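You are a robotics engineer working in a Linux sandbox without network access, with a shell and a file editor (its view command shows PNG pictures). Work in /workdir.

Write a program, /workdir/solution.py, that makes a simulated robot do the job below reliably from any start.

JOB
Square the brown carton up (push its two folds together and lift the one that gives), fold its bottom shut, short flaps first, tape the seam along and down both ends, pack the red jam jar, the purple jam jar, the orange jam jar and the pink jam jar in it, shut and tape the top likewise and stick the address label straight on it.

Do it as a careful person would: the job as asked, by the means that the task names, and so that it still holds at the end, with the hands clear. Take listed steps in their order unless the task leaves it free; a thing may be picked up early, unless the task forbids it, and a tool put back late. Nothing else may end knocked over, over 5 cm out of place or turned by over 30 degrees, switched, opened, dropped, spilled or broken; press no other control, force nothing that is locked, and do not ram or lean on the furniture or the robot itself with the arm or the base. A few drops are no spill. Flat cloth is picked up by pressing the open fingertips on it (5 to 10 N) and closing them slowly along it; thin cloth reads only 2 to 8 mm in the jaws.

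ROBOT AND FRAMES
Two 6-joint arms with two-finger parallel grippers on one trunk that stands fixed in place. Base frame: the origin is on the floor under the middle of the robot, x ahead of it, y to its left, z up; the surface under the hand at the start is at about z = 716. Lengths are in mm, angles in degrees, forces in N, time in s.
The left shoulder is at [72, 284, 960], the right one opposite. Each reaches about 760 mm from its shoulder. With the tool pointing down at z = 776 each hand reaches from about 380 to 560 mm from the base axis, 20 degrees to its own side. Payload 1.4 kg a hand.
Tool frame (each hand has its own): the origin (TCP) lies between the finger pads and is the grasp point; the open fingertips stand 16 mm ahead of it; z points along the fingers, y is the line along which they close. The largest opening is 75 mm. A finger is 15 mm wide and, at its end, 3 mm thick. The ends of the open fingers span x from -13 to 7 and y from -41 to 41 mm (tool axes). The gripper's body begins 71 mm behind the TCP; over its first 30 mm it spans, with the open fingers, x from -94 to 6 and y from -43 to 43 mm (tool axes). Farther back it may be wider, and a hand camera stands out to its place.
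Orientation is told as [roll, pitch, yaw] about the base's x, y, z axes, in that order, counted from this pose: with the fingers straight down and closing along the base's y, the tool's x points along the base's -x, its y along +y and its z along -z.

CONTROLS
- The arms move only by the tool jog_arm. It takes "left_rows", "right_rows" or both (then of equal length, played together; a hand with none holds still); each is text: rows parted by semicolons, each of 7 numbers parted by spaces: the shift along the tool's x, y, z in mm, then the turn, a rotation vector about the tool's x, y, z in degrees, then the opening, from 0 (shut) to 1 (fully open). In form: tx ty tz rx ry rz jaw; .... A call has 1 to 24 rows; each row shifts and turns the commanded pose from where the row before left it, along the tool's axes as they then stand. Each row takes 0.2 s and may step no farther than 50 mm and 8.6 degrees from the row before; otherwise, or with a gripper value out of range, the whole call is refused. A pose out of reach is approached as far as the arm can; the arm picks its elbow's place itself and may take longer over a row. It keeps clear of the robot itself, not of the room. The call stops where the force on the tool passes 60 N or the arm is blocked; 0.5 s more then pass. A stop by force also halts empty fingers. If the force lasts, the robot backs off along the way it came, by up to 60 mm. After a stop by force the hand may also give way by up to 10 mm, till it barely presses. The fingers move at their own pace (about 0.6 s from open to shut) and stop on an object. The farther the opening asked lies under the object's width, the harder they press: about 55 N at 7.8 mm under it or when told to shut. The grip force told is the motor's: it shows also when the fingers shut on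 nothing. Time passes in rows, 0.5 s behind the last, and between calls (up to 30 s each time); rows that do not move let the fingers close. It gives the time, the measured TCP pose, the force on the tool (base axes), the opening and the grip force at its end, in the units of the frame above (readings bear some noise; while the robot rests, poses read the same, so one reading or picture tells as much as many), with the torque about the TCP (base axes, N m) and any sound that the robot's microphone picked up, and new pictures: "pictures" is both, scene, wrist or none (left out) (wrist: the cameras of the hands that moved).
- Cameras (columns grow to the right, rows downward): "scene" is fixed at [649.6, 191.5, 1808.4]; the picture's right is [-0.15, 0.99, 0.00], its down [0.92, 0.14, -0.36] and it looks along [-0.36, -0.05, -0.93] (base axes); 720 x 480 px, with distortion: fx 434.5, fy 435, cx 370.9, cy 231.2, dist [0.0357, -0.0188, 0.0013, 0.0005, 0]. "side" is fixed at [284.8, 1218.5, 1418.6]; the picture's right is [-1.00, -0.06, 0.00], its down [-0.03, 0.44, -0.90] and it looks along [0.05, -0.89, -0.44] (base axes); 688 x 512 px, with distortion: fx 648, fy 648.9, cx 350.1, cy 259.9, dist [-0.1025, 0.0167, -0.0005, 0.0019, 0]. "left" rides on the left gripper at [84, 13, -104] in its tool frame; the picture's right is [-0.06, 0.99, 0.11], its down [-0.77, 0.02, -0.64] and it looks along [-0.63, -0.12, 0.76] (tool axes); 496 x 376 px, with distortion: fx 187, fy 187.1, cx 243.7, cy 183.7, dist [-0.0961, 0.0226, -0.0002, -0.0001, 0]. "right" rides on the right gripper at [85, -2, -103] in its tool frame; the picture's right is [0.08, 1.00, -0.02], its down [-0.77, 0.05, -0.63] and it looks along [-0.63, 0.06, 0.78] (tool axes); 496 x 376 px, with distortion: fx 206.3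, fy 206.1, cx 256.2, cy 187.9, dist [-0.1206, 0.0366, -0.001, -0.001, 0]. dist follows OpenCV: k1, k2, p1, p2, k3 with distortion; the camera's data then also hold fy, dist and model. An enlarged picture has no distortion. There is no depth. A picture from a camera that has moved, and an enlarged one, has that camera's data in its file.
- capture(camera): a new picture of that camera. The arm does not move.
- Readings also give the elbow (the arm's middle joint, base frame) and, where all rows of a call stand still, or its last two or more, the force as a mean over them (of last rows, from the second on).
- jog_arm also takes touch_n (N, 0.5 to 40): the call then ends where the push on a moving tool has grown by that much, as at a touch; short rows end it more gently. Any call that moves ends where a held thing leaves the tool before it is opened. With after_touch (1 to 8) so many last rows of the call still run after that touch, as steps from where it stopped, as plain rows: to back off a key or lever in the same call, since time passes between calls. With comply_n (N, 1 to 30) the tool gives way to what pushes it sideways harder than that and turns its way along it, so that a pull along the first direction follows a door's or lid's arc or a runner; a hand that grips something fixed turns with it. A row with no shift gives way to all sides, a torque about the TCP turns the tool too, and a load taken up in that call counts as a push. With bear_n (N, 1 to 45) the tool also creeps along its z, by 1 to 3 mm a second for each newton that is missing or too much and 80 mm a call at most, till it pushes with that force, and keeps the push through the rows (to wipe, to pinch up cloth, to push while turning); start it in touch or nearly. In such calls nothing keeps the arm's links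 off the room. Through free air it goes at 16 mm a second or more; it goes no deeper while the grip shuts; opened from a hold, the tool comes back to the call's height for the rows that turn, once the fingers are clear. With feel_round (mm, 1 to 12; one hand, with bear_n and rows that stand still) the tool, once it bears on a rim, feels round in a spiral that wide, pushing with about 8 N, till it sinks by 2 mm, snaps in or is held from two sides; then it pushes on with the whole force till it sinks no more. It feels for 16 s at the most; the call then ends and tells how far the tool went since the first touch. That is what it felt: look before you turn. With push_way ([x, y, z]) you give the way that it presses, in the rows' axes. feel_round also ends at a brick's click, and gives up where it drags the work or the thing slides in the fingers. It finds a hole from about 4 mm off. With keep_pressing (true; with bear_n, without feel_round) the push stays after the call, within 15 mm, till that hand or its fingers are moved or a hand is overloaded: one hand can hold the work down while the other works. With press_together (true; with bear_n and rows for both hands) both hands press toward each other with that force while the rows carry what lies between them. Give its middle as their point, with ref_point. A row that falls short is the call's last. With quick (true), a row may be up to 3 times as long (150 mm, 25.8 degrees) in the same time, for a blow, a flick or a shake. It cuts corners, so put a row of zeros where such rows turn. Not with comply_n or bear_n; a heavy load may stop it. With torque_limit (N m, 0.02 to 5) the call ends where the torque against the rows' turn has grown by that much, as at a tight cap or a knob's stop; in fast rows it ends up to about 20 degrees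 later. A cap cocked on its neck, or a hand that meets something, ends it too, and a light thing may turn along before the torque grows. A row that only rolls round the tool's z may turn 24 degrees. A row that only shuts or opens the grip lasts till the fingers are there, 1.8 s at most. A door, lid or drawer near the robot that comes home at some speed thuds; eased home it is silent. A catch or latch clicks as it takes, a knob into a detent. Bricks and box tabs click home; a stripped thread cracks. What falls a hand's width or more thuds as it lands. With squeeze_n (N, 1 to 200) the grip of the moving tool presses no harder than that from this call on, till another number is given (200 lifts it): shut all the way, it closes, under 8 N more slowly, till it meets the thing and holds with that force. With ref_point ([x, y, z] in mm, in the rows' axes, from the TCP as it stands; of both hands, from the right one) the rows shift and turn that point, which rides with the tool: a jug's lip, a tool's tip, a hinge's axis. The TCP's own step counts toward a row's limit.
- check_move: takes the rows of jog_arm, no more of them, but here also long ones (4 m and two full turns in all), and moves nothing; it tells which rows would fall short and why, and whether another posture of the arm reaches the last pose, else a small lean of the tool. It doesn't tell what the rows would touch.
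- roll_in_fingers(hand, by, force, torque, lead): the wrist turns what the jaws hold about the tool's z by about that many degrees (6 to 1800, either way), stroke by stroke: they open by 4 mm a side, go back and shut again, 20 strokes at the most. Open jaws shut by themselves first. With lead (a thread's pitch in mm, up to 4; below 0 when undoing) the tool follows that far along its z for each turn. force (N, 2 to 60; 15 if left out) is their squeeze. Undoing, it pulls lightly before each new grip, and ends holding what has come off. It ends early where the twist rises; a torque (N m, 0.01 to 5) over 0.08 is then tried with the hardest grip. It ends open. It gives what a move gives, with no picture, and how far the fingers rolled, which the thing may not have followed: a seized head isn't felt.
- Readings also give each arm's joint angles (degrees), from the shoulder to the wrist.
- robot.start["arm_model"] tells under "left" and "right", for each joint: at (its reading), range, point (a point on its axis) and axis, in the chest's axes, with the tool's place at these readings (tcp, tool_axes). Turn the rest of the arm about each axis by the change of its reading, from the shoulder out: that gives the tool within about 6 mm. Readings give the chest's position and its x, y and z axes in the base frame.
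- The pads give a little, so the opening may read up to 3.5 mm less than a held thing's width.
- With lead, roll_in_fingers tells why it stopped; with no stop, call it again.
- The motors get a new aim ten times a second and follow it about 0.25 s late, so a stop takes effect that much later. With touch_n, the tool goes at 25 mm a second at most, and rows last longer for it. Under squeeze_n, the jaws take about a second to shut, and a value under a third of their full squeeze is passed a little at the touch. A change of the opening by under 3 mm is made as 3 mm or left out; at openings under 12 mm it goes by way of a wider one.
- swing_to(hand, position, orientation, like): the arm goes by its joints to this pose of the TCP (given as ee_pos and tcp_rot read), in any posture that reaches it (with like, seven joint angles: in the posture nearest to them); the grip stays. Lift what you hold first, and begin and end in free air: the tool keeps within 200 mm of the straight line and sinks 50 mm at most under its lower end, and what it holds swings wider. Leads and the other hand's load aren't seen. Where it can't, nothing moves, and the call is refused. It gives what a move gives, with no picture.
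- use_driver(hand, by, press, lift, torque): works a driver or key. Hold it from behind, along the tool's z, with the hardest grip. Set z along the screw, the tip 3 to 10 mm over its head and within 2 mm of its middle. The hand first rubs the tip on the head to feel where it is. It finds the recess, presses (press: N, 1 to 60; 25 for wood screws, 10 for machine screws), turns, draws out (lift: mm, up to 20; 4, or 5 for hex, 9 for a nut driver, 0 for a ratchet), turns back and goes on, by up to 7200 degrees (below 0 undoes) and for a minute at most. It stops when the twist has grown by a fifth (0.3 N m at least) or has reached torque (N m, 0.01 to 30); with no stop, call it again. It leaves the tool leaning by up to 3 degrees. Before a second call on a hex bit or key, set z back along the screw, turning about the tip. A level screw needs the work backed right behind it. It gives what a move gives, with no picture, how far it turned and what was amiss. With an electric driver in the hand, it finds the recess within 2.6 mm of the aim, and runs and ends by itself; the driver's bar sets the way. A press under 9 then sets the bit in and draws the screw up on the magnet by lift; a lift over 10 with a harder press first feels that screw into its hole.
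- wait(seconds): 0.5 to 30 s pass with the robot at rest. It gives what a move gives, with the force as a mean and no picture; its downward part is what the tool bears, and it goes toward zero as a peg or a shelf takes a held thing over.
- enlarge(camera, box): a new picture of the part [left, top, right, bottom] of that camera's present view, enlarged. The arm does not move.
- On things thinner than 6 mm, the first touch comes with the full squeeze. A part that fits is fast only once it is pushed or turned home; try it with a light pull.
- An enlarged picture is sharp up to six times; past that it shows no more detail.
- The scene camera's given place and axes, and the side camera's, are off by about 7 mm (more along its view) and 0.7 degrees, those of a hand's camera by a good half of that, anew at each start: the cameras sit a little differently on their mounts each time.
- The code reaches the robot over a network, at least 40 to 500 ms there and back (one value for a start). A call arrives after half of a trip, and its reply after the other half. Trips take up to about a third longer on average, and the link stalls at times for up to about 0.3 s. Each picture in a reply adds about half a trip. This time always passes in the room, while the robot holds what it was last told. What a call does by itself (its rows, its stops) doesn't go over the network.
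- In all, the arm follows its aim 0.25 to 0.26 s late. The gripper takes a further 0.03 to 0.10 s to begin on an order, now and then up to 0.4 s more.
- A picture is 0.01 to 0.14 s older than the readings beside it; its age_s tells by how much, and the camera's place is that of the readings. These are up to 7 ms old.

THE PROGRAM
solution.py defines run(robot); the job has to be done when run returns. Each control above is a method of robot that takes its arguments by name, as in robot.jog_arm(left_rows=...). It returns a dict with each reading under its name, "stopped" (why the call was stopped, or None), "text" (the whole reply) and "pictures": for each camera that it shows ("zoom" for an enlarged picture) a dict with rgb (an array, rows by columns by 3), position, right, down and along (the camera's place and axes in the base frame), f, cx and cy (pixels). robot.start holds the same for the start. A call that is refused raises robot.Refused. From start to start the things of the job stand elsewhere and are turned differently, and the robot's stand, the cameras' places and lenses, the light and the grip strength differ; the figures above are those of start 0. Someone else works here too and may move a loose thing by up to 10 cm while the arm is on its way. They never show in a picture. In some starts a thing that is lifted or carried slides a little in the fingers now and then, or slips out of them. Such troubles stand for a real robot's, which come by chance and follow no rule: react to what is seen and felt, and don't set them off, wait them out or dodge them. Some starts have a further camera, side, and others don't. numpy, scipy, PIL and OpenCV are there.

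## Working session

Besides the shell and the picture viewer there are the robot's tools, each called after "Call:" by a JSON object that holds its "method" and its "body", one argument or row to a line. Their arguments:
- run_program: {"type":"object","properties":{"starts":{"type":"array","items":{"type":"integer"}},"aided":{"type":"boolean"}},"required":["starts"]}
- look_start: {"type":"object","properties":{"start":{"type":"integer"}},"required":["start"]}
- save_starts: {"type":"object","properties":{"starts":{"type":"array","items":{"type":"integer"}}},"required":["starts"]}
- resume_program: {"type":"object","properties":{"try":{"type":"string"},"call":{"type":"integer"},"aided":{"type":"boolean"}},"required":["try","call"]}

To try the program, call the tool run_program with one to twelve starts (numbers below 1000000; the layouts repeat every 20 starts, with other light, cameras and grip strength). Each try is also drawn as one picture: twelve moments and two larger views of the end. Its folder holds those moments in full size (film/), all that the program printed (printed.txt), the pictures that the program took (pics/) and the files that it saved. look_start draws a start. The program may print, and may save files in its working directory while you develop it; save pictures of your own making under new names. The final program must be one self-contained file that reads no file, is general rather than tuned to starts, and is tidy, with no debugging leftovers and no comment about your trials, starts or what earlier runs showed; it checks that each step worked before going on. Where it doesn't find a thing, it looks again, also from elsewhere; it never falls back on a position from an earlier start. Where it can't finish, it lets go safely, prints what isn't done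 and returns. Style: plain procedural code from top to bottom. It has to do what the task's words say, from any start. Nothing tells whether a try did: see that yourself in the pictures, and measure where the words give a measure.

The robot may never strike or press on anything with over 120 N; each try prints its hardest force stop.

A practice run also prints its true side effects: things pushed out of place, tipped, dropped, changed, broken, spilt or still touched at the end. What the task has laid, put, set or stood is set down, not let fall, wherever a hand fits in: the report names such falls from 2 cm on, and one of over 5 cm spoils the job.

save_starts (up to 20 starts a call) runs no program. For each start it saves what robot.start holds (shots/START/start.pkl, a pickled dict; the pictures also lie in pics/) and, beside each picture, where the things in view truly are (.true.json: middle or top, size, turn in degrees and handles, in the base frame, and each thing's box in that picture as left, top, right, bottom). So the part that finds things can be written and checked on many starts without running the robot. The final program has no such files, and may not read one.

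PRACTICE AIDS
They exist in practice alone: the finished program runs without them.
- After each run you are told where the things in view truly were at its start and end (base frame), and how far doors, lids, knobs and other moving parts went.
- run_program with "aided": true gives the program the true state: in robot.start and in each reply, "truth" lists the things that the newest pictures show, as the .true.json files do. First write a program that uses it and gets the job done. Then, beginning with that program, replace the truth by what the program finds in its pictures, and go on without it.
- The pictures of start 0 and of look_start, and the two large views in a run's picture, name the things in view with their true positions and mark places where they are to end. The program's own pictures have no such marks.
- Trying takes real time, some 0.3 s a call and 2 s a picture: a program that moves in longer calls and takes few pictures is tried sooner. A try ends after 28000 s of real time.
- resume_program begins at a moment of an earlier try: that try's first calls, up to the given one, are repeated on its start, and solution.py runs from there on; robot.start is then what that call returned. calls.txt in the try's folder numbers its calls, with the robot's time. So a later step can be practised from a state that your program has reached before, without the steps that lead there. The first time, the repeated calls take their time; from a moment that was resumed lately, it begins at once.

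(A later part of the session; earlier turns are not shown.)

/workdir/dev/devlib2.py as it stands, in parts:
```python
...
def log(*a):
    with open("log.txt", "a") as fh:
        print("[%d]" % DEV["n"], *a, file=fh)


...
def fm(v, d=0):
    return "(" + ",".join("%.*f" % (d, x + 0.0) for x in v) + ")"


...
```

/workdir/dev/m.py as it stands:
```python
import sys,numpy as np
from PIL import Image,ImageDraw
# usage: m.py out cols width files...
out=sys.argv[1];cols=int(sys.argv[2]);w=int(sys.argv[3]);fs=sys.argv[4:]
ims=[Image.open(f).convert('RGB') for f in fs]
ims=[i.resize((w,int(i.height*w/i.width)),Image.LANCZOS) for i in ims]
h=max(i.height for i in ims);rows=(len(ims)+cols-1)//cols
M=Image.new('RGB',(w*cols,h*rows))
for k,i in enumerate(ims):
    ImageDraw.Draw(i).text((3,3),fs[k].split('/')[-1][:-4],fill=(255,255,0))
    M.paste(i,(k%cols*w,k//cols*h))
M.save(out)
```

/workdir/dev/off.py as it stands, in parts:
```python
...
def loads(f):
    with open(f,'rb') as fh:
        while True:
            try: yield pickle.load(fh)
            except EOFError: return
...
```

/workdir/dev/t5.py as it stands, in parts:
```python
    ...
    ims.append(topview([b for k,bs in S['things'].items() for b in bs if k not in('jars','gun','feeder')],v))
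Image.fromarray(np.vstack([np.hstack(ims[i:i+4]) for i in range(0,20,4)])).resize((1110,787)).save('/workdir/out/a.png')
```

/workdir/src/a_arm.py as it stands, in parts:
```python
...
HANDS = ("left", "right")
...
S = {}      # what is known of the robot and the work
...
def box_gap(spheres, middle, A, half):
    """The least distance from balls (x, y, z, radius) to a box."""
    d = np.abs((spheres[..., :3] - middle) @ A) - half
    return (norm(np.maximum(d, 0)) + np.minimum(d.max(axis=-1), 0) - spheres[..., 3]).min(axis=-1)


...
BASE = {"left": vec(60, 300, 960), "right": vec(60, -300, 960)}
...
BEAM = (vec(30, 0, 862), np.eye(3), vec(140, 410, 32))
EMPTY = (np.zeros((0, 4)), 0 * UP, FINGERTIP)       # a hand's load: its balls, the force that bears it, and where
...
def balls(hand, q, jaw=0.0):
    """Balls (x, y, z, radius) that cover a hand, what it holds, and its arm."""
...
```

Call:
{"method": "run_program", "body": {
  "starts": [0,8,13,19],
  "aided": true
}}

```text
start 0: the program ran to its end; ended at 191 s after 96 calls; force stops 0; side effects: jam carton front bottom is still touched; picture: runs/061_start0/film.png
truly, at the start (base frame, mm): brown carton middle [369.0, 43.0, 718.0], turned -121.0 degrees; jam jar middle [200.0, -473.0, 756.0], turned 165.0 degrees; brown carton inside top [333.0, 65.0, 794.0], turned -121.0 degrees; jam jar middle [276.0, -470.0, 756.0], turned 31.0 degrees; jam jar middle [204.0, -359.0, 756.0], turned -46.0 degrees; jam jar middle [297.0, -369.0, 756.0], turned 140.0 degrees; address label middle [305.0, 418.0, 791.0], turned -88.0 degrees; brown carton back bottom flap middle [218.0, -41.0, 727.0], turned to 0.0 degrees (shut 90.0, open 0.0); brown carton back wall middle [292.0, -85.0,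 727.0], turned to 178.0 degrees (shut 90.0, open 0.0); brown carton right bottom flap middle [208.0, -64.0, 720.0], turned to -0.0 degrees (shut 90.0, open 0.0); brown carton right wall middle [279.0, -107.0, 720.0], turned to 2.0 degrees (shut 90.0, open 0.0); brown carton front bottom flap middle [295.0, 88.0, 718.0], turned to 0.0 degrees (shut 90.0, open 0.0); brown carton left bottom flap middle [311.0, 107.0, 724.0], turned to 0.0 degrees (shut 90.0, open 0.0); brown carton left wall middle [382.0, 65.0, 724.0], turned to 2.0 degrees (shut 90.0, open 0.0); brown carton back top flap middle [366.0, -130.0, 727.0], turned to 0.0 degrees (shut 90.0, open 0.0); brown carton right top flap middle [350.0, -149.0, 720.0], turned to -0.0 degrees (shut 90.0, open 0.0)
truly, at the end (base frame, mm): brown carton middle [463.0, -33.0, 718.0], turned -84.0 degrees; jam jar middle [200.0, -473.0, 756.0], turned 165.0 degrees; brown carton inside top [421.0, -37.0, 794.0], turned -84.0 degrees; jam jar middle [276.0, -470.0, 756.0], turned 31.0 degrees; jam jar middle [204.0, -359.0, 756.0], turned -46.0 degrees; jam jar middle [297.0, -369.0, 756.0], turned 140.0 degrees; address label middle [305.0, 418.0, 791.0], turned -88.0 degrees; brown carton front bottom flap middle [377.0, -41.0, 718.0], turned to -0.1 degrees (shut 90.0, open 0.0); brown carton back bottom flap middle [395.0, -190.0, 741.0], turned to -21.9 degrees (shut 90.0, open 0.0); brown carton right bottom flap middle [399.0, -215.0, 720.0], turned to -0.0 degrees (shut 90.0, open 0.0); brown carton left bottom flap middle [379.0, -16.0, 724.0], turned to 0.0 degrees (shut 90.0, open 0.0); brown carton back wall middle [478.0, -182.0, 727.0], turned to 178.0 degrees (shut 90.0, open 0.0); brown carton left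 wall middle [461.0, -8.0, 724.0], turned to 2.0 degrees (shut 90.0, open 0.0); jar tray middle [259.0, -417.0, 721.0], turned 173.0 degrees; brown carton back top flap middle [564.0, -173.0, 726.0], turned to 0.4 degrees (shut 90.0, open 0.0); brown carton front top flap middle [549.0, -24.0, 718.0], turned to 0.1 degrees (shut 90.0, open 0.0)
truly, parts that move: brown carton back bottom flap turns from 90 (shut) to 0 (open) degrees: 0 at the start, -48.2 to 0 on the way, -21.9 at the end; brown carton back wall turns from 90 (shut) to 0 (open) degrees: 178 at the start, 178 to 178 on the way, 178 at the end; brown carton right bottom flap turns from 90 (shut) to 0 (open) degrees: -0 at the start, -0 to -0 on the way, -0 at the end; brown carton right wall turns from 90 (shut) to 0 (open) degrees: 2 at the start, 2 to 2 on the way, 2 at the end; brown carton front bottom flap turns from 90 (shut) to 0 (open) degrees: 0 at the start, -0.1 to 0 on the way, -0.1 at the end; brown carton left bottom flap turns from 90 (shut) to 0 (open) degrees: 0 at the start, 0 to 0 on the way, 0 at the end; brown carton left wall turns from 90 (shut) to 0 (open) degrees: 2 at the start, 2 to 2 on the way, 2 at the end; brown carton back top flap turns from 90 (shut) to 0 (open) degrees: 0 at the start, 0 to 0.5 on the way, 0.4 at the end
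TROUBLE row 18 (row 18: the arm would meet the robot's body; short by 9.0 mm and 2.0 degrees)
calls 96 real 295

start 8: the program ran to its end; ended at 189 s after 92 calls; force stops 0; side effects: none; picture: runs/061_start8/film.png
truly, at the start (base frame, mm): brown carton middle [490.0, 56.0, 728.0], turned -92.0 degrees; jam jar middle [404.0, -410.0, 764.0], turned 81.0 degrees; brown carton inside top [448.0, 58.0, 805.0], turned -92.0 degrees; jam jar middle [425.0, -314.0, 764.0], turned 14.0 degrees; jam jar middle [522.0, -363.0, 764.0], turned -23.0 degrees; jam jar middle [469.0, -422.0, 764.0], turned -18.0 degrees; address label middle [417.0, 453.0, 802.0], turned -76.0 degrees; hand towel middle [326.0, -770.0, 887.0], its own corners [[190.0, -1007.0, 887.0], [488.0, -983.0, 887.0], [457.0, -541.0, 887.0], [159.0, -565.0, 887.0]], 100% lying open; soap bar drawer middle [352.0, -704.0, 782.0], slid to 0.0 (shut 0.0, open 270.0); label feeder middle [442.0, 459.0, 764.0], turned -76.0 degrees; red tape gun middle [457.0, 305.0, 755.0], turned -5.0 degrees; jar tray middle [469.0, -369.0, 733.0], turned -112.0 degrees; brown carton left bottom flap middle [408.0, 84.0, 735.0], turned to 0.0 degrees (shut 90.0, open 0.0)
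truly, at the end (base frame, mm): brown carton middle [500.0, 51.0, 728.0], turned -88.0 degrees; jam jar middle [404.0, -410.0, 764.0], turned 81.0 degrees; brown carton inside top [458.0, 50.0, 805.0], turned -88.0 degrees; jam jar middle [425.0, -314.0, 764.0], turned 14.0 degrees; jam jar middle [522.0, -363.0, 764.0], turned -23.0 degrees; jam jar middle [469.0, -422.0, 764.0], turned -18.0 degrees; address label middle [417.0, 453.0, 802.0], turned -76.0 degrees; brown carton front bottom flap middle [414.0, 48.0, 728.0], turned to -0.0 degrees (shut 90.0, open 0.0); brown carton right bottom flap middle [422.0, -50.0, 805.0], turned to 1.0 degrees (shut 90.0, open 0.0); brown carton right wall middle [504.0, -47.0, 805.0], turned to 92.4 degrees (shut 90.0, open 0.0); brown carton back bottom flap middle [415.0, 54.0, 890.0], turned to -13.0 degrees (shut 90.0, open 0.0); brown carton left bottom flap middle [413.0, 153.0, 805.0], turned to 0.1 degrees (shut 90.0, open 0.0); brown carton right top flap middle [587.0, -43.0, 805.0], turned to 1.0 degrees (shut 90.0, open 0.0); brown carton back wall middle [500.0, 58.0, 882.0], turned to 87.6 degrees (shut 90.0, open 0.0); brown carton left wall middle [496.0, 156.0, 805.0], turned to 92.4 degrees (shut 90.0, open 0.0); brown carton back top flap middle [586.0, 62.0, 883.0], turned to -1.1 degrees (shut 90.0, open 0.0)
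truly, parts that move: soap bar drawer slides from 0 (shut) to 270 (open) mm: 0 at the start, 0 to 0 on the way, 0 at the end; brown carton left bottom flap turns from 90 (shut) to 0 (open) degrees: 0 at the start, 0 to 0.1 on the way, 0.1 at the end; moth block drawer slides from 0 (shut) to 270 (open) mm: 0 at the start, 0 to 0 on the way, 0 at the end; brown carton right bottom flap turns from 90 (shut) to 0 (open) degrees: -0 at the start, -0.1 to 5.3 on the way, 1 at the end; brown carton back bottom flap turns from 90 (shut) to 0 (open) degrees: 0 at the start, -33.8 to 0 on the way, -13 at the end; brown carton right wall turns from 90 (shut) to 0 (open) degrees: 2 at the start, 2 to 135 on the way, 92.4 at the end; brown carton back wall turns from 90 (shut) to 0 (open) degrees: 178 at the start, 45 to 178 on the way, 87.6 at the end; brown carton front bottom flap turns from 90 (shut) to 0 (open) degrees: 0 at the start, -0.1 to 1.3 on the way, -0 at the end
calls 92 real 309

start 13: the program ran to its end; ended at 232 s after 104 calls; force stops 0; side effects: none; picture: runs/061_start13/film.png
truly, at the start (base frame, mm): brown carton middle [337.0, 91.0, 714.0], turned -99.0 degrees; jam jar middle [455.0, -335.0, 751.0], turned 73.0 degrees; brown carton inside top [295.0, 97.0, 790.0], turned -99.0 degrees; jam jar middle [413.0, -236.0, 751.0], turned 63.0 degrees; jam jar middle [391.0, -371.0, 751.0], turned 72.0 degrees; jam jar middle [347.0, -274.0, 751.0], turned -46.0 degrees; address label middle [362.0, 433.0, 787.0], turned -83.0 degrees; brown carton left wall middle [341.0, 115.0, 720.0], turned to 2.0 degrees (shut 90.0, open 0.0); brown carton left bottom flap middle [259.0, 129.0, 720.0], turned to 0.0 degrees (shut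 90.0, open 0.0); jar tray middle [402.0, -309.0, 718.0], turned 113.0 degrees; brown carton front bottom flap middle [252.0, 104.0, 714.0], turned to 0.0 degrees (shut 90.0, open 0.0); brown carton left top flap middle [422.0, 102.0, 720.0], turned to 0.0 degrees (shut 90.0, open 0.0); brown carton front top flap middle [422.0, 77.0, 714.0], turned to 0.0 degrees (shut 90.0, open 0.0); brown carton back wall middle [313.0, -57.0, 723.0], turned to 178.0 degrees (shut 90.0, open 0.0); brown carton back bottom flap middle [228.0, -44.0, 723.0], turned to 0.0 degrees (shut 90.0, open 0.0); brown carton right wall middle [309.0, -82.0, 716.0], turned to 2.0 degrees (shut 90.0, open 0.0)
truly, at the end (base frame, mm): brown carton middle [452.0, 112.0, 714.0], turned -68.0 degrees; jam jar middle [455.0, -335.0, 751.0], turned 73.0 degrees; brown carton inside top [413.0, 96.0, 790.0], turned -68.0 degrees; jam jar middle [413.0, -236.0, 751.0], turned 63.0 degrees; jam jar middle [391.0, -371.0, 751.0], turned 72.0 degrees; jam jar middle [347.0, -274.0, 751.0], turned -46.0 degrees; address label middle [362.0, 433.0, 787.0], turned -83.0 degrees; brown carton front bottom flap middle [372.0, 80.0, 714.0], turned to -0.0 degrees (shut 90.0, open 0.0); brown carton right bottom flap middle [412.0, -10.0, 790.0], turned to 0.8 degrees (shut 90.0, open 0.0); brown carton right wall middle [489.0, 20.0, 791.0], turned to 92.2 degrees (shut 90.0, open 0.0); brown carton back bottom flap middle [371.0, 86.0, 877.0], turned to -14.9 degrees (shut 90.0, open 0.0); brown carton left bottom flap middle [337.0, 179.0, 790.0], turned to 0.0 degrees (shut 90.0, open 0.0); brown carton right top flap middle [565.0, 51.0, 790.0], turned to 0.3 degrees (shut 90.0, open 0.0); brown carton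 back wall middle [450.0, 118.0, 867.0], turned to 87.8 degrees (shut 90.0, open 0.0); brown carton left wall middle [414.0, 209.0, 790.0], turned to 92.2 degrees (shut 90.0, open 0.0); brown carton back top flap middle [530.0, 149.0, 868.0], turned to -1.1 degrees (shut 90.0, open 0.0)
truly, parts that move: brown carton left wall turns from 90 (shut) to 0 (open) degrees: 2 at the start, 2 to 135 on the way, 92.2 at the end; brown carton left bottom flap turns from 90 (shut) to 0 (open) degrees: 0 at the start, 0 to 0 on the way, 0 at the end; brown carton front bottom flap turns from 90 (shut) to 0 (open) degrees: 0 at the start, -0.1 to 0.1 on the way, -0 at the end; brown carton left top flap turns from 90 (shut) to 0 (open) degrees: 0 at the start, 0 to 3.8 on the way, 3.8 at the end; brown carton front top flap turns from 90 (shut) to 0 (open) degrees: 0 at the start, 0 to 0.2 on the way, 0.2 at the end; brown carton back wall turns from 90 (shut) to 0 (open) degrees: 178 at the start, 45 to 178 on the way, 87.8 at the end; brown carton back bottom flap turns from 90 (shut) to 0 (open) degrees: 0 at the start, -36.2 to 0 on the way, -14.9 at the end; brown carton right wall turns from 90 (shut) to 0 (open) degrees: 2 at the start, 2 to 135 on the way, 92.2 at the end
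calls 104 real 385

start 19: the program ran to its end; ended at 134 s after 85 calls; force stops 0; side effects: jam carton front bottom is still touched; picture: runs/061_start19/film.png
truly, at the start (base frame, mm): brown carton middle [441.0, 152.0, 726.0], turned -85.0 degrees; jam jar middle [397.0, -208.0, 762.0], turned -114.0 degrees; brown carton inside top [399.0, 149.0, 803.0], turned -85.0 degrees; jam jar middle [423.0, -276.0, 762.0], turned 78.0 degrees; jam jar middle [462.0, -184.0, 762.0], turned -109.0 degrees; jam jar middle [492.0, -284.0, 762.0], turned -29.0 degrees; address label middle [448.0, 555.0, 800.0], turned -91.0 degrees; brown carton left bottom flap middle [357.0, 171.0, 733.0], turned to 0.0 degrees (shut 90.0, open 0.0); brown carton front bottom flap middle [355.0, 145.0, 726.0], turned to 0.0 degrees (shut 90.0, open 0.0); brown carton left wall middle [439.0, 177.0, 733.0], turned to 2.0 degrees (shut 90.0, open 0.0); brown carton left top flap middle [522.0, 184.0, 733.0], turned to 0.0 degrees (shut 90.0, open 0.0); brown carton front top flap middle [527.0, 159.0, 726.0], turned to 0.0 degrees (shut 90.0, open 0.0); brown carton back bottom flap middle [367.0, -4.0, 735.0], turned to 0.0 degrees (shut 90.0, open 0.0); brown carton back wall middle [453.0, 3.0, 735.0], turned to 178.0 degrees (shut 90.0, open 0.0); brown carton right bottom flap middle [373.0, -29.0, 729.0], turned to -0.0 degrees (shut 90.0, open 0.0); hand towel middle [390.0, -713.0, 885.0], its own corners [[259.0, -953.0, 885.0], [556.0, -923.0, 885.0], [516.0, -483.0, 885.0], [219.0, -512.0, 885.0]], 100% lying open
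truly, at the end (base frame, mm): brown carton middle [469.0, 159.0, 726.0], turned -96.0 degrees; jam jar middle [397.0, -208.0, 762.0], turned -114.0 degrees; brown carton inside top [427.0, 163.0, 803.0], turned -96.0 degrees; jam jar middle [423.0, -276.0, 762.0], turned 78.0 degrees; jam jar middle [462.0, -184.0, 762.0], turned -109.0 degrees; jam jar middle [492.0, -284.0, 762.0], turned -29.0 degrees; address label middle [448.0, 555.0, 800.0], turned -91.0 degrees; brown carton front bottom flap middle [383.0, 168.0, 726.0], turned to -0.1 degrees (shut 90.0, open 0.0); brown carton back bottom flap middle [369.0, 19.0, 746.0], turned to -16.4 degrees (shut 90.0, open 0.0); brown carton right bottom flap middle [369.0, -7.0, 729.0], turned to -0.0 degrees (shut 90.0, open 0.0); brown carton left bottom flap middle [390.0, 192.0, 733.0], turned to 0.0 degrees (shut 90.0, open 0.0); brown carton back wall middle [454.0, 10.0, 735.0], turned to 178.0 degrees (shut 90.0, open 0.0); brown carton left wall middle [472.0, 184.0, 733.0], turned to 2.0 degrees (shut 90.0, open 0.0); jar tray middle [452.0, -242.0, 730.0], turned 117.0 degrees; brown carton back top flap middle [540.0, 1.0, 735.0], turned to -0.2 degrees (shut 90.0, open 0.0); brown carton front top flap middle [555.0, 150.0, 727.0], turned to 0.7 degrees (shut 90.0, open 0.0)
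truly, parts that move: brown carton left bottom flap turns from 90 (shut) to 0 (open) degrees: 0 at the start, 0 to 0 on the way, 0 at the end; brown carton front bottom flap turns from 90 (shut) to 0 (open) degrees: 0 at the start, -0.1 to 0 on the way, -0.1 at the end; brown carton left wall turns from 90 (shut) to 0 (open) degrees: 2 at the start, 2 to 2 on the way, 2 at the end; brown carton left top flap turns from 90 (shut) to 0 (open) degrees: 0 at the start, -0.3 to 0 on the way, -0.3 at the end; brown carton front top flap turns from 90 (shut) to 0 (open) degrees: 0 at the start, 0 to 0.7 on the way, 0.7 at the end; brown carton back bottom flap turns from 90 (shut) to 0 (open) degrees: 0 at the start, -38.8 to 0 on the way, -16.4 at the end; brown carton back wall turns from 90 (shut) to 0 (open) degrees: 178 at the start, 178 to 178 on the way, 178 at the end; brown carton right bottom flap turns from 90 (shut) to 0 (open) degrees: -0 at the start, -0 to -0 on the way, -0 at the end
TROUBLE row 17 (row 17: the arm would meet the robot's body; short by 6.0 mm and 1.0 degrees)
calls 85 real 212
```

```bash
cd /workdir && for s in 0 8 13 19; do echo "== $s"; grep -v -E "sight|calib|lid " runs/061_start$s/log.txt | cut -c1-220 | sed 's/ t-\?0 r-\?0//g; s/-0\([,)]\)/0\1/g'; done
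```

```text
== 0
[59] gun (326.4,261.6,-4.0) 0.89 0.93
[60] label (303.1,418.1,2.4) 0.91 1.00
[60] tray (0.77,256.00,-412.00,-6.00,196.00)
[62] see 1 (366,45,720) y-121 sk2 (0,0,3,0)(0,0,0,0) (0.96) sd0.7 
[62] flat goal (470,-40,-80) 21
[64] see 1 (366,45,720) y-121 sk2 (0,0,3,0)(0,0,1,0) (0.98) sd0.8 ERR (-3,1,2) y0 sk0 (0,0,3,0)(0,nan,1,0)
[68] see 1 (457,-23,720) y-94 sk2 (0,0,4,0)(0,0,1,0) (0.99) sd0.7 ERR (-4,1,2) y0 sk0 (0,0,4,0)(0,nan,0,0)
[70] see 1 (457,-23,720) y-94 sk2 (0,0,4,0)(0,0,1,0) (0.99) sd0.7 ERR (-4,1,2) y0 sk0 (0,0,4,0)(0,nan,0,0)
[73] see 1 (455,-26,720) y-91 sk2 (0,0,4,0)(0,0,1,0) (0.99) sd0.7 ERR (-4,1,2) y0 sk0 (0,0,4,0)(0,nan,0,0)
[75] see 1 (455,-26,720) y-91 sk2 (0,0,4,0)(0,0,1,0) (0.99) sd0.7 ERR (-4,1,2) y0 sk0 (0,0,4,0)(0,nan,0,0)
[78] see 1 (454,-27,720) y-87 sk2 (0,0,4,0)(0,0,1,0) (0.99) sd0.7 ERR (-4,1,2) y0 sk0 (0,0,4,0)(0,nan,0,0)
[80] see 1 (454,-27,720) y-87 sk2 (0,0,4,0)(0,0,1,0) (0.99) sd0.7 ERR (-4,1,2) y0 sk0 (0,0,4,0)(0,nan,1,0)
[83] see 1 (459,-31,720) y-85 sk2 (0,1,4,0)(0,0,1,0) (0.99) sd0.7 ERR (-4,1,2) y0 sk0 (0,1,4,0)(0,nan,1,0)
[86] see 1 (459,-31,720) y-84 sk2 (0,1,3,0)(0,0,1,0) (0.98) sd0.6 ERR (-4,2,2) y0 sk0 (0,1,3,0)(0,nan,1,0)
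[90] @ lifted (463,-33,718) y-84 sk2 (0,0,-48,0)(0,nan,0,0) L(487,-102,10) F(0,0,-20) g0 R(415,-157,76) F(9,-1,-4) g75
[92] see 1 (459,-31,720) y-84 sk2 (0,1,-31,0)(0,0,1,0) (0.91) sd0.7 ERR (-4,1,2) y0 sk0 (0,1,-9,0)(0,nan,1,0)
[95] see 1 (459,-31,720) y-84 sk2 (0,1,-30,0)(0,0,1,0) (0.90) sd0.7 ERR (-4,2,2) y0 sk0 (0,1,-8,0)(0,nan,1,nan)
[96]    >> left hand out of reach, approached as far as the arm can: row 18 (row 18: the arm would meet the robot's body; short by 9.0 mm and 2.0 degrees)
== 8
[59] gun (455.7,304.9,-5.4) 0.83 0.90
[60] label (414.0,450.9,14.0) 0.94 1.00
[60] tray (0.91,472.00,-368.00,-21.00,188.00)
[62] see 1 (489,57,728) y-92 sk2 (0,0,-4,0)(0,0,0,0) (0.86) sd0.7 
[62] flat goal (490,60,-95) 15
[65] see 1 (492,57,728) y-92 sk2 (0,0,-4,0)(0,0,1,0) (0.93) sd1.0 ERR (2,1,-1) y-0 sk0 (0,0,-4,nan)(0,0,1,0)
[68] @ lifted (495,52,730) y-89 t-2 r-0 sk2 (0,0,-34,nan)(2,2,-1,-1) L(524,-15,16) F(0,-2,-22) g0 R(429,-69,70) F(9,-1,0) g75
[70] see 1 (495,53,728) y-88 sk2 (0,0,-40,0)(0,0,1,0) (0.88) sd0.9 ERR (1,1,-1) y0 sk0 (0,nan,-27,0)(-1,-1,3,2)
[73] see 1 (497,53,728) y-88 sk2 (0,1,-39,0)(0,0,4,0) (0.80) sd0.8 ERR (3,1,-1) y0 sk0 (0,1,-26,0)(nan,-1,nan,nan)
[75] @ pinned (499,51,728) y-88 sk2 (0,0,-13,0)(nan,1,nan,nan) L(381,-20,1) F(4,-1,-26) g0 R(408,-214,5) F(0,3,-5) g0
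[78] @ opened (499,52,728) y-88 sk83 (0,5,-13,0)(1,1,-1,nan) L(381,-20,1) F(4,-1,-26) g0 R(403,-69,147) F(0,3,0) g0
[81] see 1 (499,53,728) y-87 sk29 (0,0,-39,0)(0,0,3,1) (0.91) sd0.7 ERR (1,1,-1) y0 sk1 (0,-1,-26,0)(nan,-1,4,nan)
[83] see 1 (499,53,728) y-87 sk29 (0,0,-38,0)(0,0,2,1) (0.90) sd0.7 ERR (1,1,-1) y0 sk0 (0,-1,-25,0)(nan,-1,3,nan)
[87] @ over (500,50,729) y-88 sk135 (0,1,-13,nan)(1,1,-1,nan) L(381,27,-1) F(4,-1,-25) g0 R(478,45,106) F(1,7,-9) g0
[92] see 1 (501,52,728) y-87 sk92 (0,1,-33,0)(0,1,2,1) (0.96) sd0.8 ERR (1,1,-1) y0 sk-0 (0,0,-20,0)(nan,0,3,nan)
== 13
[59] gun (349.4,284.4,0.1) 0.93 0.91
[60] label (362.4,432.4,7.0) 0.92 1.00
[60] tray (0.90,404.00,-308.00,24.00,204.00)
[62] see 1 (338,91,715) y-99 sk2 (0,0,-1,0)(0,0,1,0) (0.97) sd0.7 
[62] flat goal (440,110,-70) -8
[64] see 1 (338,91,715) y-99 sk2 (0,0,0,0)(0,0,1,0) (0.94) sd0.7 ERR (1,0,1) y-0 sk0 (0,nan,0,0)(0,nan,1,0)
[68] see 1 (452,115,715) y-75 sk2 (0,0,0,0)(0,0,1,0) (0.99) sd0.8 ERR (1,1,1) y-0 sk0 (0,nan,0,0)(0,nan,2,0)
[70] see 1 (452,115,715) y-75 sk2 (0,0,0,0)(0,0,1,0) (0.98) sd0.8 ERR (1,1,1) y-0 sk0 (0,nan,0,0)(0,nan,2,0)
[73] see 1 (444,112,715) y-72 sk2 (0,0,0,0)(0,0,1,0) (1.00) sd0.8 ERR (1,1,1) y0 sk0 (0,nan,0,0)(0,nan,2,0)
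[76] see 1 (444,112,715) y-72 sk2 (0,0,0,0)(0,0,1,0) (0.99) sd0.7 ERR (1,1,1) y-0 sk0 (0,nan,0,0)(0,nan,2,0)
[80] @ lifted (451,109,714) y-70 sk2 (0,nan,-36,0)(0,nan,-1,0) L(495,47,14) F(0,-1,-21) g0 R(427,-28,66) F(7,2,0) g75
[82] see 1 (448,111,715) y-70 sk2 (0,0,-40,0)(0,0,0,0) (0.97) sd0.7 ERR (1,1,1) y-0 sk0 (0,0,-25,0)(0,nan,1,0)
[85] see 1 (447,111,715) y-69 sk2 (0,1,-20,0)(0,0,-1,0) (0.81) sd0.7 ERR (0,1,1) y0 sk0 (0,1,-5,0)(0,nan,1,nan)
[87] @ pinned (449,110,714) y-69 sk2 (0,0,-15,0)(0,nan,-1,nan) L(365,3,4) F(3,0,-25) g0 R(446,-168,2) F(0,2,-3) g0
[90] @ opened (449,114,714) y-69 sk81 (0,5,-15,0)(nan,0,-1,nan) L(364,7,3) F(4,-1,-25) g0 R(395,-38,147) F(-1,3,-1) g0
[93] see 1 (450,114,715) y-69 sk28 (0,1,-13,0)(0,0,0,1) (0.85) sd0.9 ERR (0,1,1) y0 sk-0 (0,0,2,0)(0,nan,1,nan)
[95] see 1 (450,114,715) y-69 sk28 (0,1,-12,0)(0,0,0,1) (0.82) sd0.9 ERR (0,1,1) y0 sk-0 (0,0,3,0)(nan,nan,1,1)
[99] @ over (452,111,715) y-69 sk135 (0,1,-15,nan)(0,0,-1,nan) L(351,50,4) F(4,0,-26) g0 R(437,99,100) F(-1,6,-8) g0
[104] see 1 (453,112,715) y-69 sk92 (0,1,-15,0)(0,0,0,2) (0.78,0.78) sd1.0 ERR (1,0,1) y-0 sk0 (0,0,0,0)(nan,0,2,nan)
== 19
[59] gun (480.0,374.5,-5.7) 0.78 0.90
[60] label (444.6,556.0,-0.8) 0.95 1.00
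[60] tray (0.93,456.00,-240.00,27.00,196.00)
[62] see 1 (441,155,726) y-85 sk2 (0,0,-2,0)(0,0,1,0) (1.00) sd0.8 
[62] flat goal (470,160,-95) 5
[64] see 1 (442,155,726) y-85 sk2 (0,0,0,1)(0,0,1,0) (0.98) sd0.7 ERR (1,3,-1) y0 sk0 (nan,0,nan,1)(0,0,1,0)
[67] see 1 (471,164,726) y-99 sk2 (0,0,1,1)(0,1,1,0) (0.98) sd0.9 ERR (1,3,-1) y0 sk0 (0,nan,nan,1)(0,1,1,0)
[69] see 1 (471,164,726) y-99 sk2 (0,0,1,1)(0,1,1,0) (0.98) sd0.8 ERR (1,3,-1) y0 sk0 (nan,0,nan,1)(0,1,1,0)
[72] see 1 (467,163,726) y-97 sk2 (0,0,2,1)(0,1,2,0) (0.98) sd0.8 ERR (0,3,-1) y0 sk0 (0,nan,nan,1)(0,1,2,0)
[75] see 1 (467,163,726) y-97 sk2 (0,0,2,1)(0,1,2,0) (0.97) sd1.3 ERR (0,3,-1) y0 sk0 (0,0,2,nan)(0,nan,2,0)
[79] @ lifted (469,159,726) y-96 sk2 (0,0,-39,nan)(0,nan,0,0) L(486,87,11) F(0,-1,-20) g0 R(390,46,70) F(10,-1,-1) g75
[81] see 1 (469,162,726) y-95 sk2 (0,1,-40,1)(0,1,3,0) (0.96) sd1.4 ERR (1,3,-1) y0 sk0 (0,nan,-24,1)(-1,nan,3,0)
[84] see 1 (470,162,726) y-95 sk2 (0,1,-40,1)(0,1,3,0) (1.00) sd0.9 ERR (1,3,-1) y0 sk0 (0,1,-24,1)(nan,nan,4,nan)
[84]    !! BEAM left 17 / 18 5
[85]    >> left hand out of reach, approached as far as the arm can: row 17 (row 17: the arm would meet the robot's body; short by 6.0 mm and 1.0 degrees)
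```

```bash
cd /workdir && ls runs/061_start8/pics | tail -14; python3 dev/m.py out/a.png 3 430 runs/061_start8/pics/068* runs/061_start13/pics/080* runs/061_start0/pics/090*; cat dev/beam.py
```

```text
088_zoom.json
088_zoom.png
091_zoom.json
091_zoom.png
095_zoom.json
095_zoom.png
099_zoom.json
099_zoom.png
101_zoom.json
101_zoom.png
106_zoom.json
106_zoom.png
113_zoom.json
113_zoom.png
from maps import *
outs=[]
for s in (5,17):
    cam=pickle.load(open(f'shots/{s}/start.pkl','rb'))['pictures']['scene']
    y,x=np.meshgrid(np.arange(500,-500,-1),np.arange(240,-20,-1))
    uv=project(cam,np.stack([x,y,0*x+893],-1).reshape(-1,3)).reshape(*x.shape,2).astype(np.float32)
    o=cv2.remap(cam['rgb'],uv[...,0],uv[...,1],cv2.INTER_LINEAR)
    for k in range(0,240,50): o[(240-k),::3]=(255,255,0); cv2.putText(o,str(k),(0,240-k),0,.4,(255,255,255))
    for k in range(-400,500,100): o[::3,(500-k)]=(255,255,0)
    outs.append(o)
Image.fromarray(np.vstack(outs)).save('out/a.png')Traceback (most recent call last):
  File "/workdir/dev/m.py", line 5, in <module>
    ims=[Image.open(f).convert('RGB') for f in fs]
         ~~~~~~~~~~^^^
    fp = builtins.open(filename, "rb")
FileNotFoundError: [Errno 2] No such file or directory: 'runs/061_start8/pics/068*'
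```

```bash
cd /workdir && cat > dev/v.py <<'E'
# usage: v.py cols width run:call[,call...] ...   (montage of kept views -> out/a.png)
import sys,glob,pickle,cv2
from PIL import Image,ImageDraw
cols,w=int(sys.argv[1]),int(sys.argv[2]); ims=[]
for a in sys.argv[3:]:
    r,cs=a.split(':'); r=r.replace('/','_start')
    for c in cs.split(','):
        for f in glob.glob('/workdir/runs/%s/views/%03d_*'%(r,int(c))):
            i=Image.fromarray(cv2.imdecode(pickle.load(open(f,'rb'))['rgb'],1)); i=i.resize((w,int(i.height*w/i.width)),Image.LANCZOS)
            ImageDraw.Draw(i).text((3,3),r+' '+c,fill=(255,255,0)); ims.append(i)
rows=[ims[k:k+cols] for k in range(0,len(ims),cols)]; hs=[max(i.height for i in r) for r in rows]
M=Image.new('RGB',(w*cols,sum(hs)))
for j,r in enumerate(rows):
    for k,i in enumerate(r): M.paste(i,(k*w,sum(hs[:j])))
M.save('/workdir/out/a.png')
E
cat > dev/l <<'E'
#!/bin/bash
# usage: l run from starts...
r=$1; f=$2; shift; shift
for s in "$@"; do echo "== $s"; awk -v f=$f '{n=substr($1,2)+0} n>=f' /workdir/runs/${r}_start$s/log.txt | grep -v -E "sight|calib|lid " | cut -c1-230 | sed 's/ t-\?0 r-\?0//g; s/-0\([,) ]\)/0\1/g; s/nan/_/g; s/ t90 r-\?0//'; done
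E
chmod +x dev/l; python3 dev/v.py 3 430 061/8:68 061/13:80 061/0:90
cat > /tmp/a.py <<'E'
exec(open('/workdir/dev/off.py').read())
for r in (0,19,13,8):
    M=list(loads(f'/workdir/runs/061_start{r}/moves.pkl'))
    S['base']={h:(BASE[h],np.eye(3)) for h in HANDS}; S['load']={h:EMPTY for h in HANDS}
    o=[]
    for n,_,d,_ in M:
        g=box_gap(balls('left',d['left'][0])[:,None],*BEAM); o.append((g.min(),g.argmin(),n,fm(balls('left',d['left'][0])[g.argmin()]),fm(d['left'][0])))
    st=pickle.load(open(f'/workdir/runs/061_start{r}/state/{n}.pkl','rb'))
    print(r,'min',min(o),'last',o[-1][:3],st['base']['left'][0])
E
python3 /tmp/a.py
```

```text
0 min (np.float64(-2.8654461936791336), np.int64(21), 96, '(207,-66,881,40)', '(-68,61,98,8,75,32)') last (np.float64(-2.8654461936791336), np.int64(21), 96) [ 75.2 302.4 958.8]
19 min (np.float64(-7.952566270006571), np.int64(15), 85, '(193,147,864,31)', '(-49,34,157,-32,89,59)') last (np.float64(-7.952566270006571), np.int64(15), 85) [ 87.1 298.6 955.4]
13 min (np.float64(22.186000738687284), np.int64(21), 96, '(232,59,896,40)', '(-54,48,127,-2,75,32)') last (np.float64(28.23943011732087), np.int64(15), 103) [ 45.9 304.1 962.4]
8 min (np.float64(29.380636923177804), np.int64(30), 66, '(112,278,961,38)', '(-23,89,37,55,118,10)') last (np.float64(64.41619710956762), np.int64(15), 91) [ 49.  297.3 962.1]
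```

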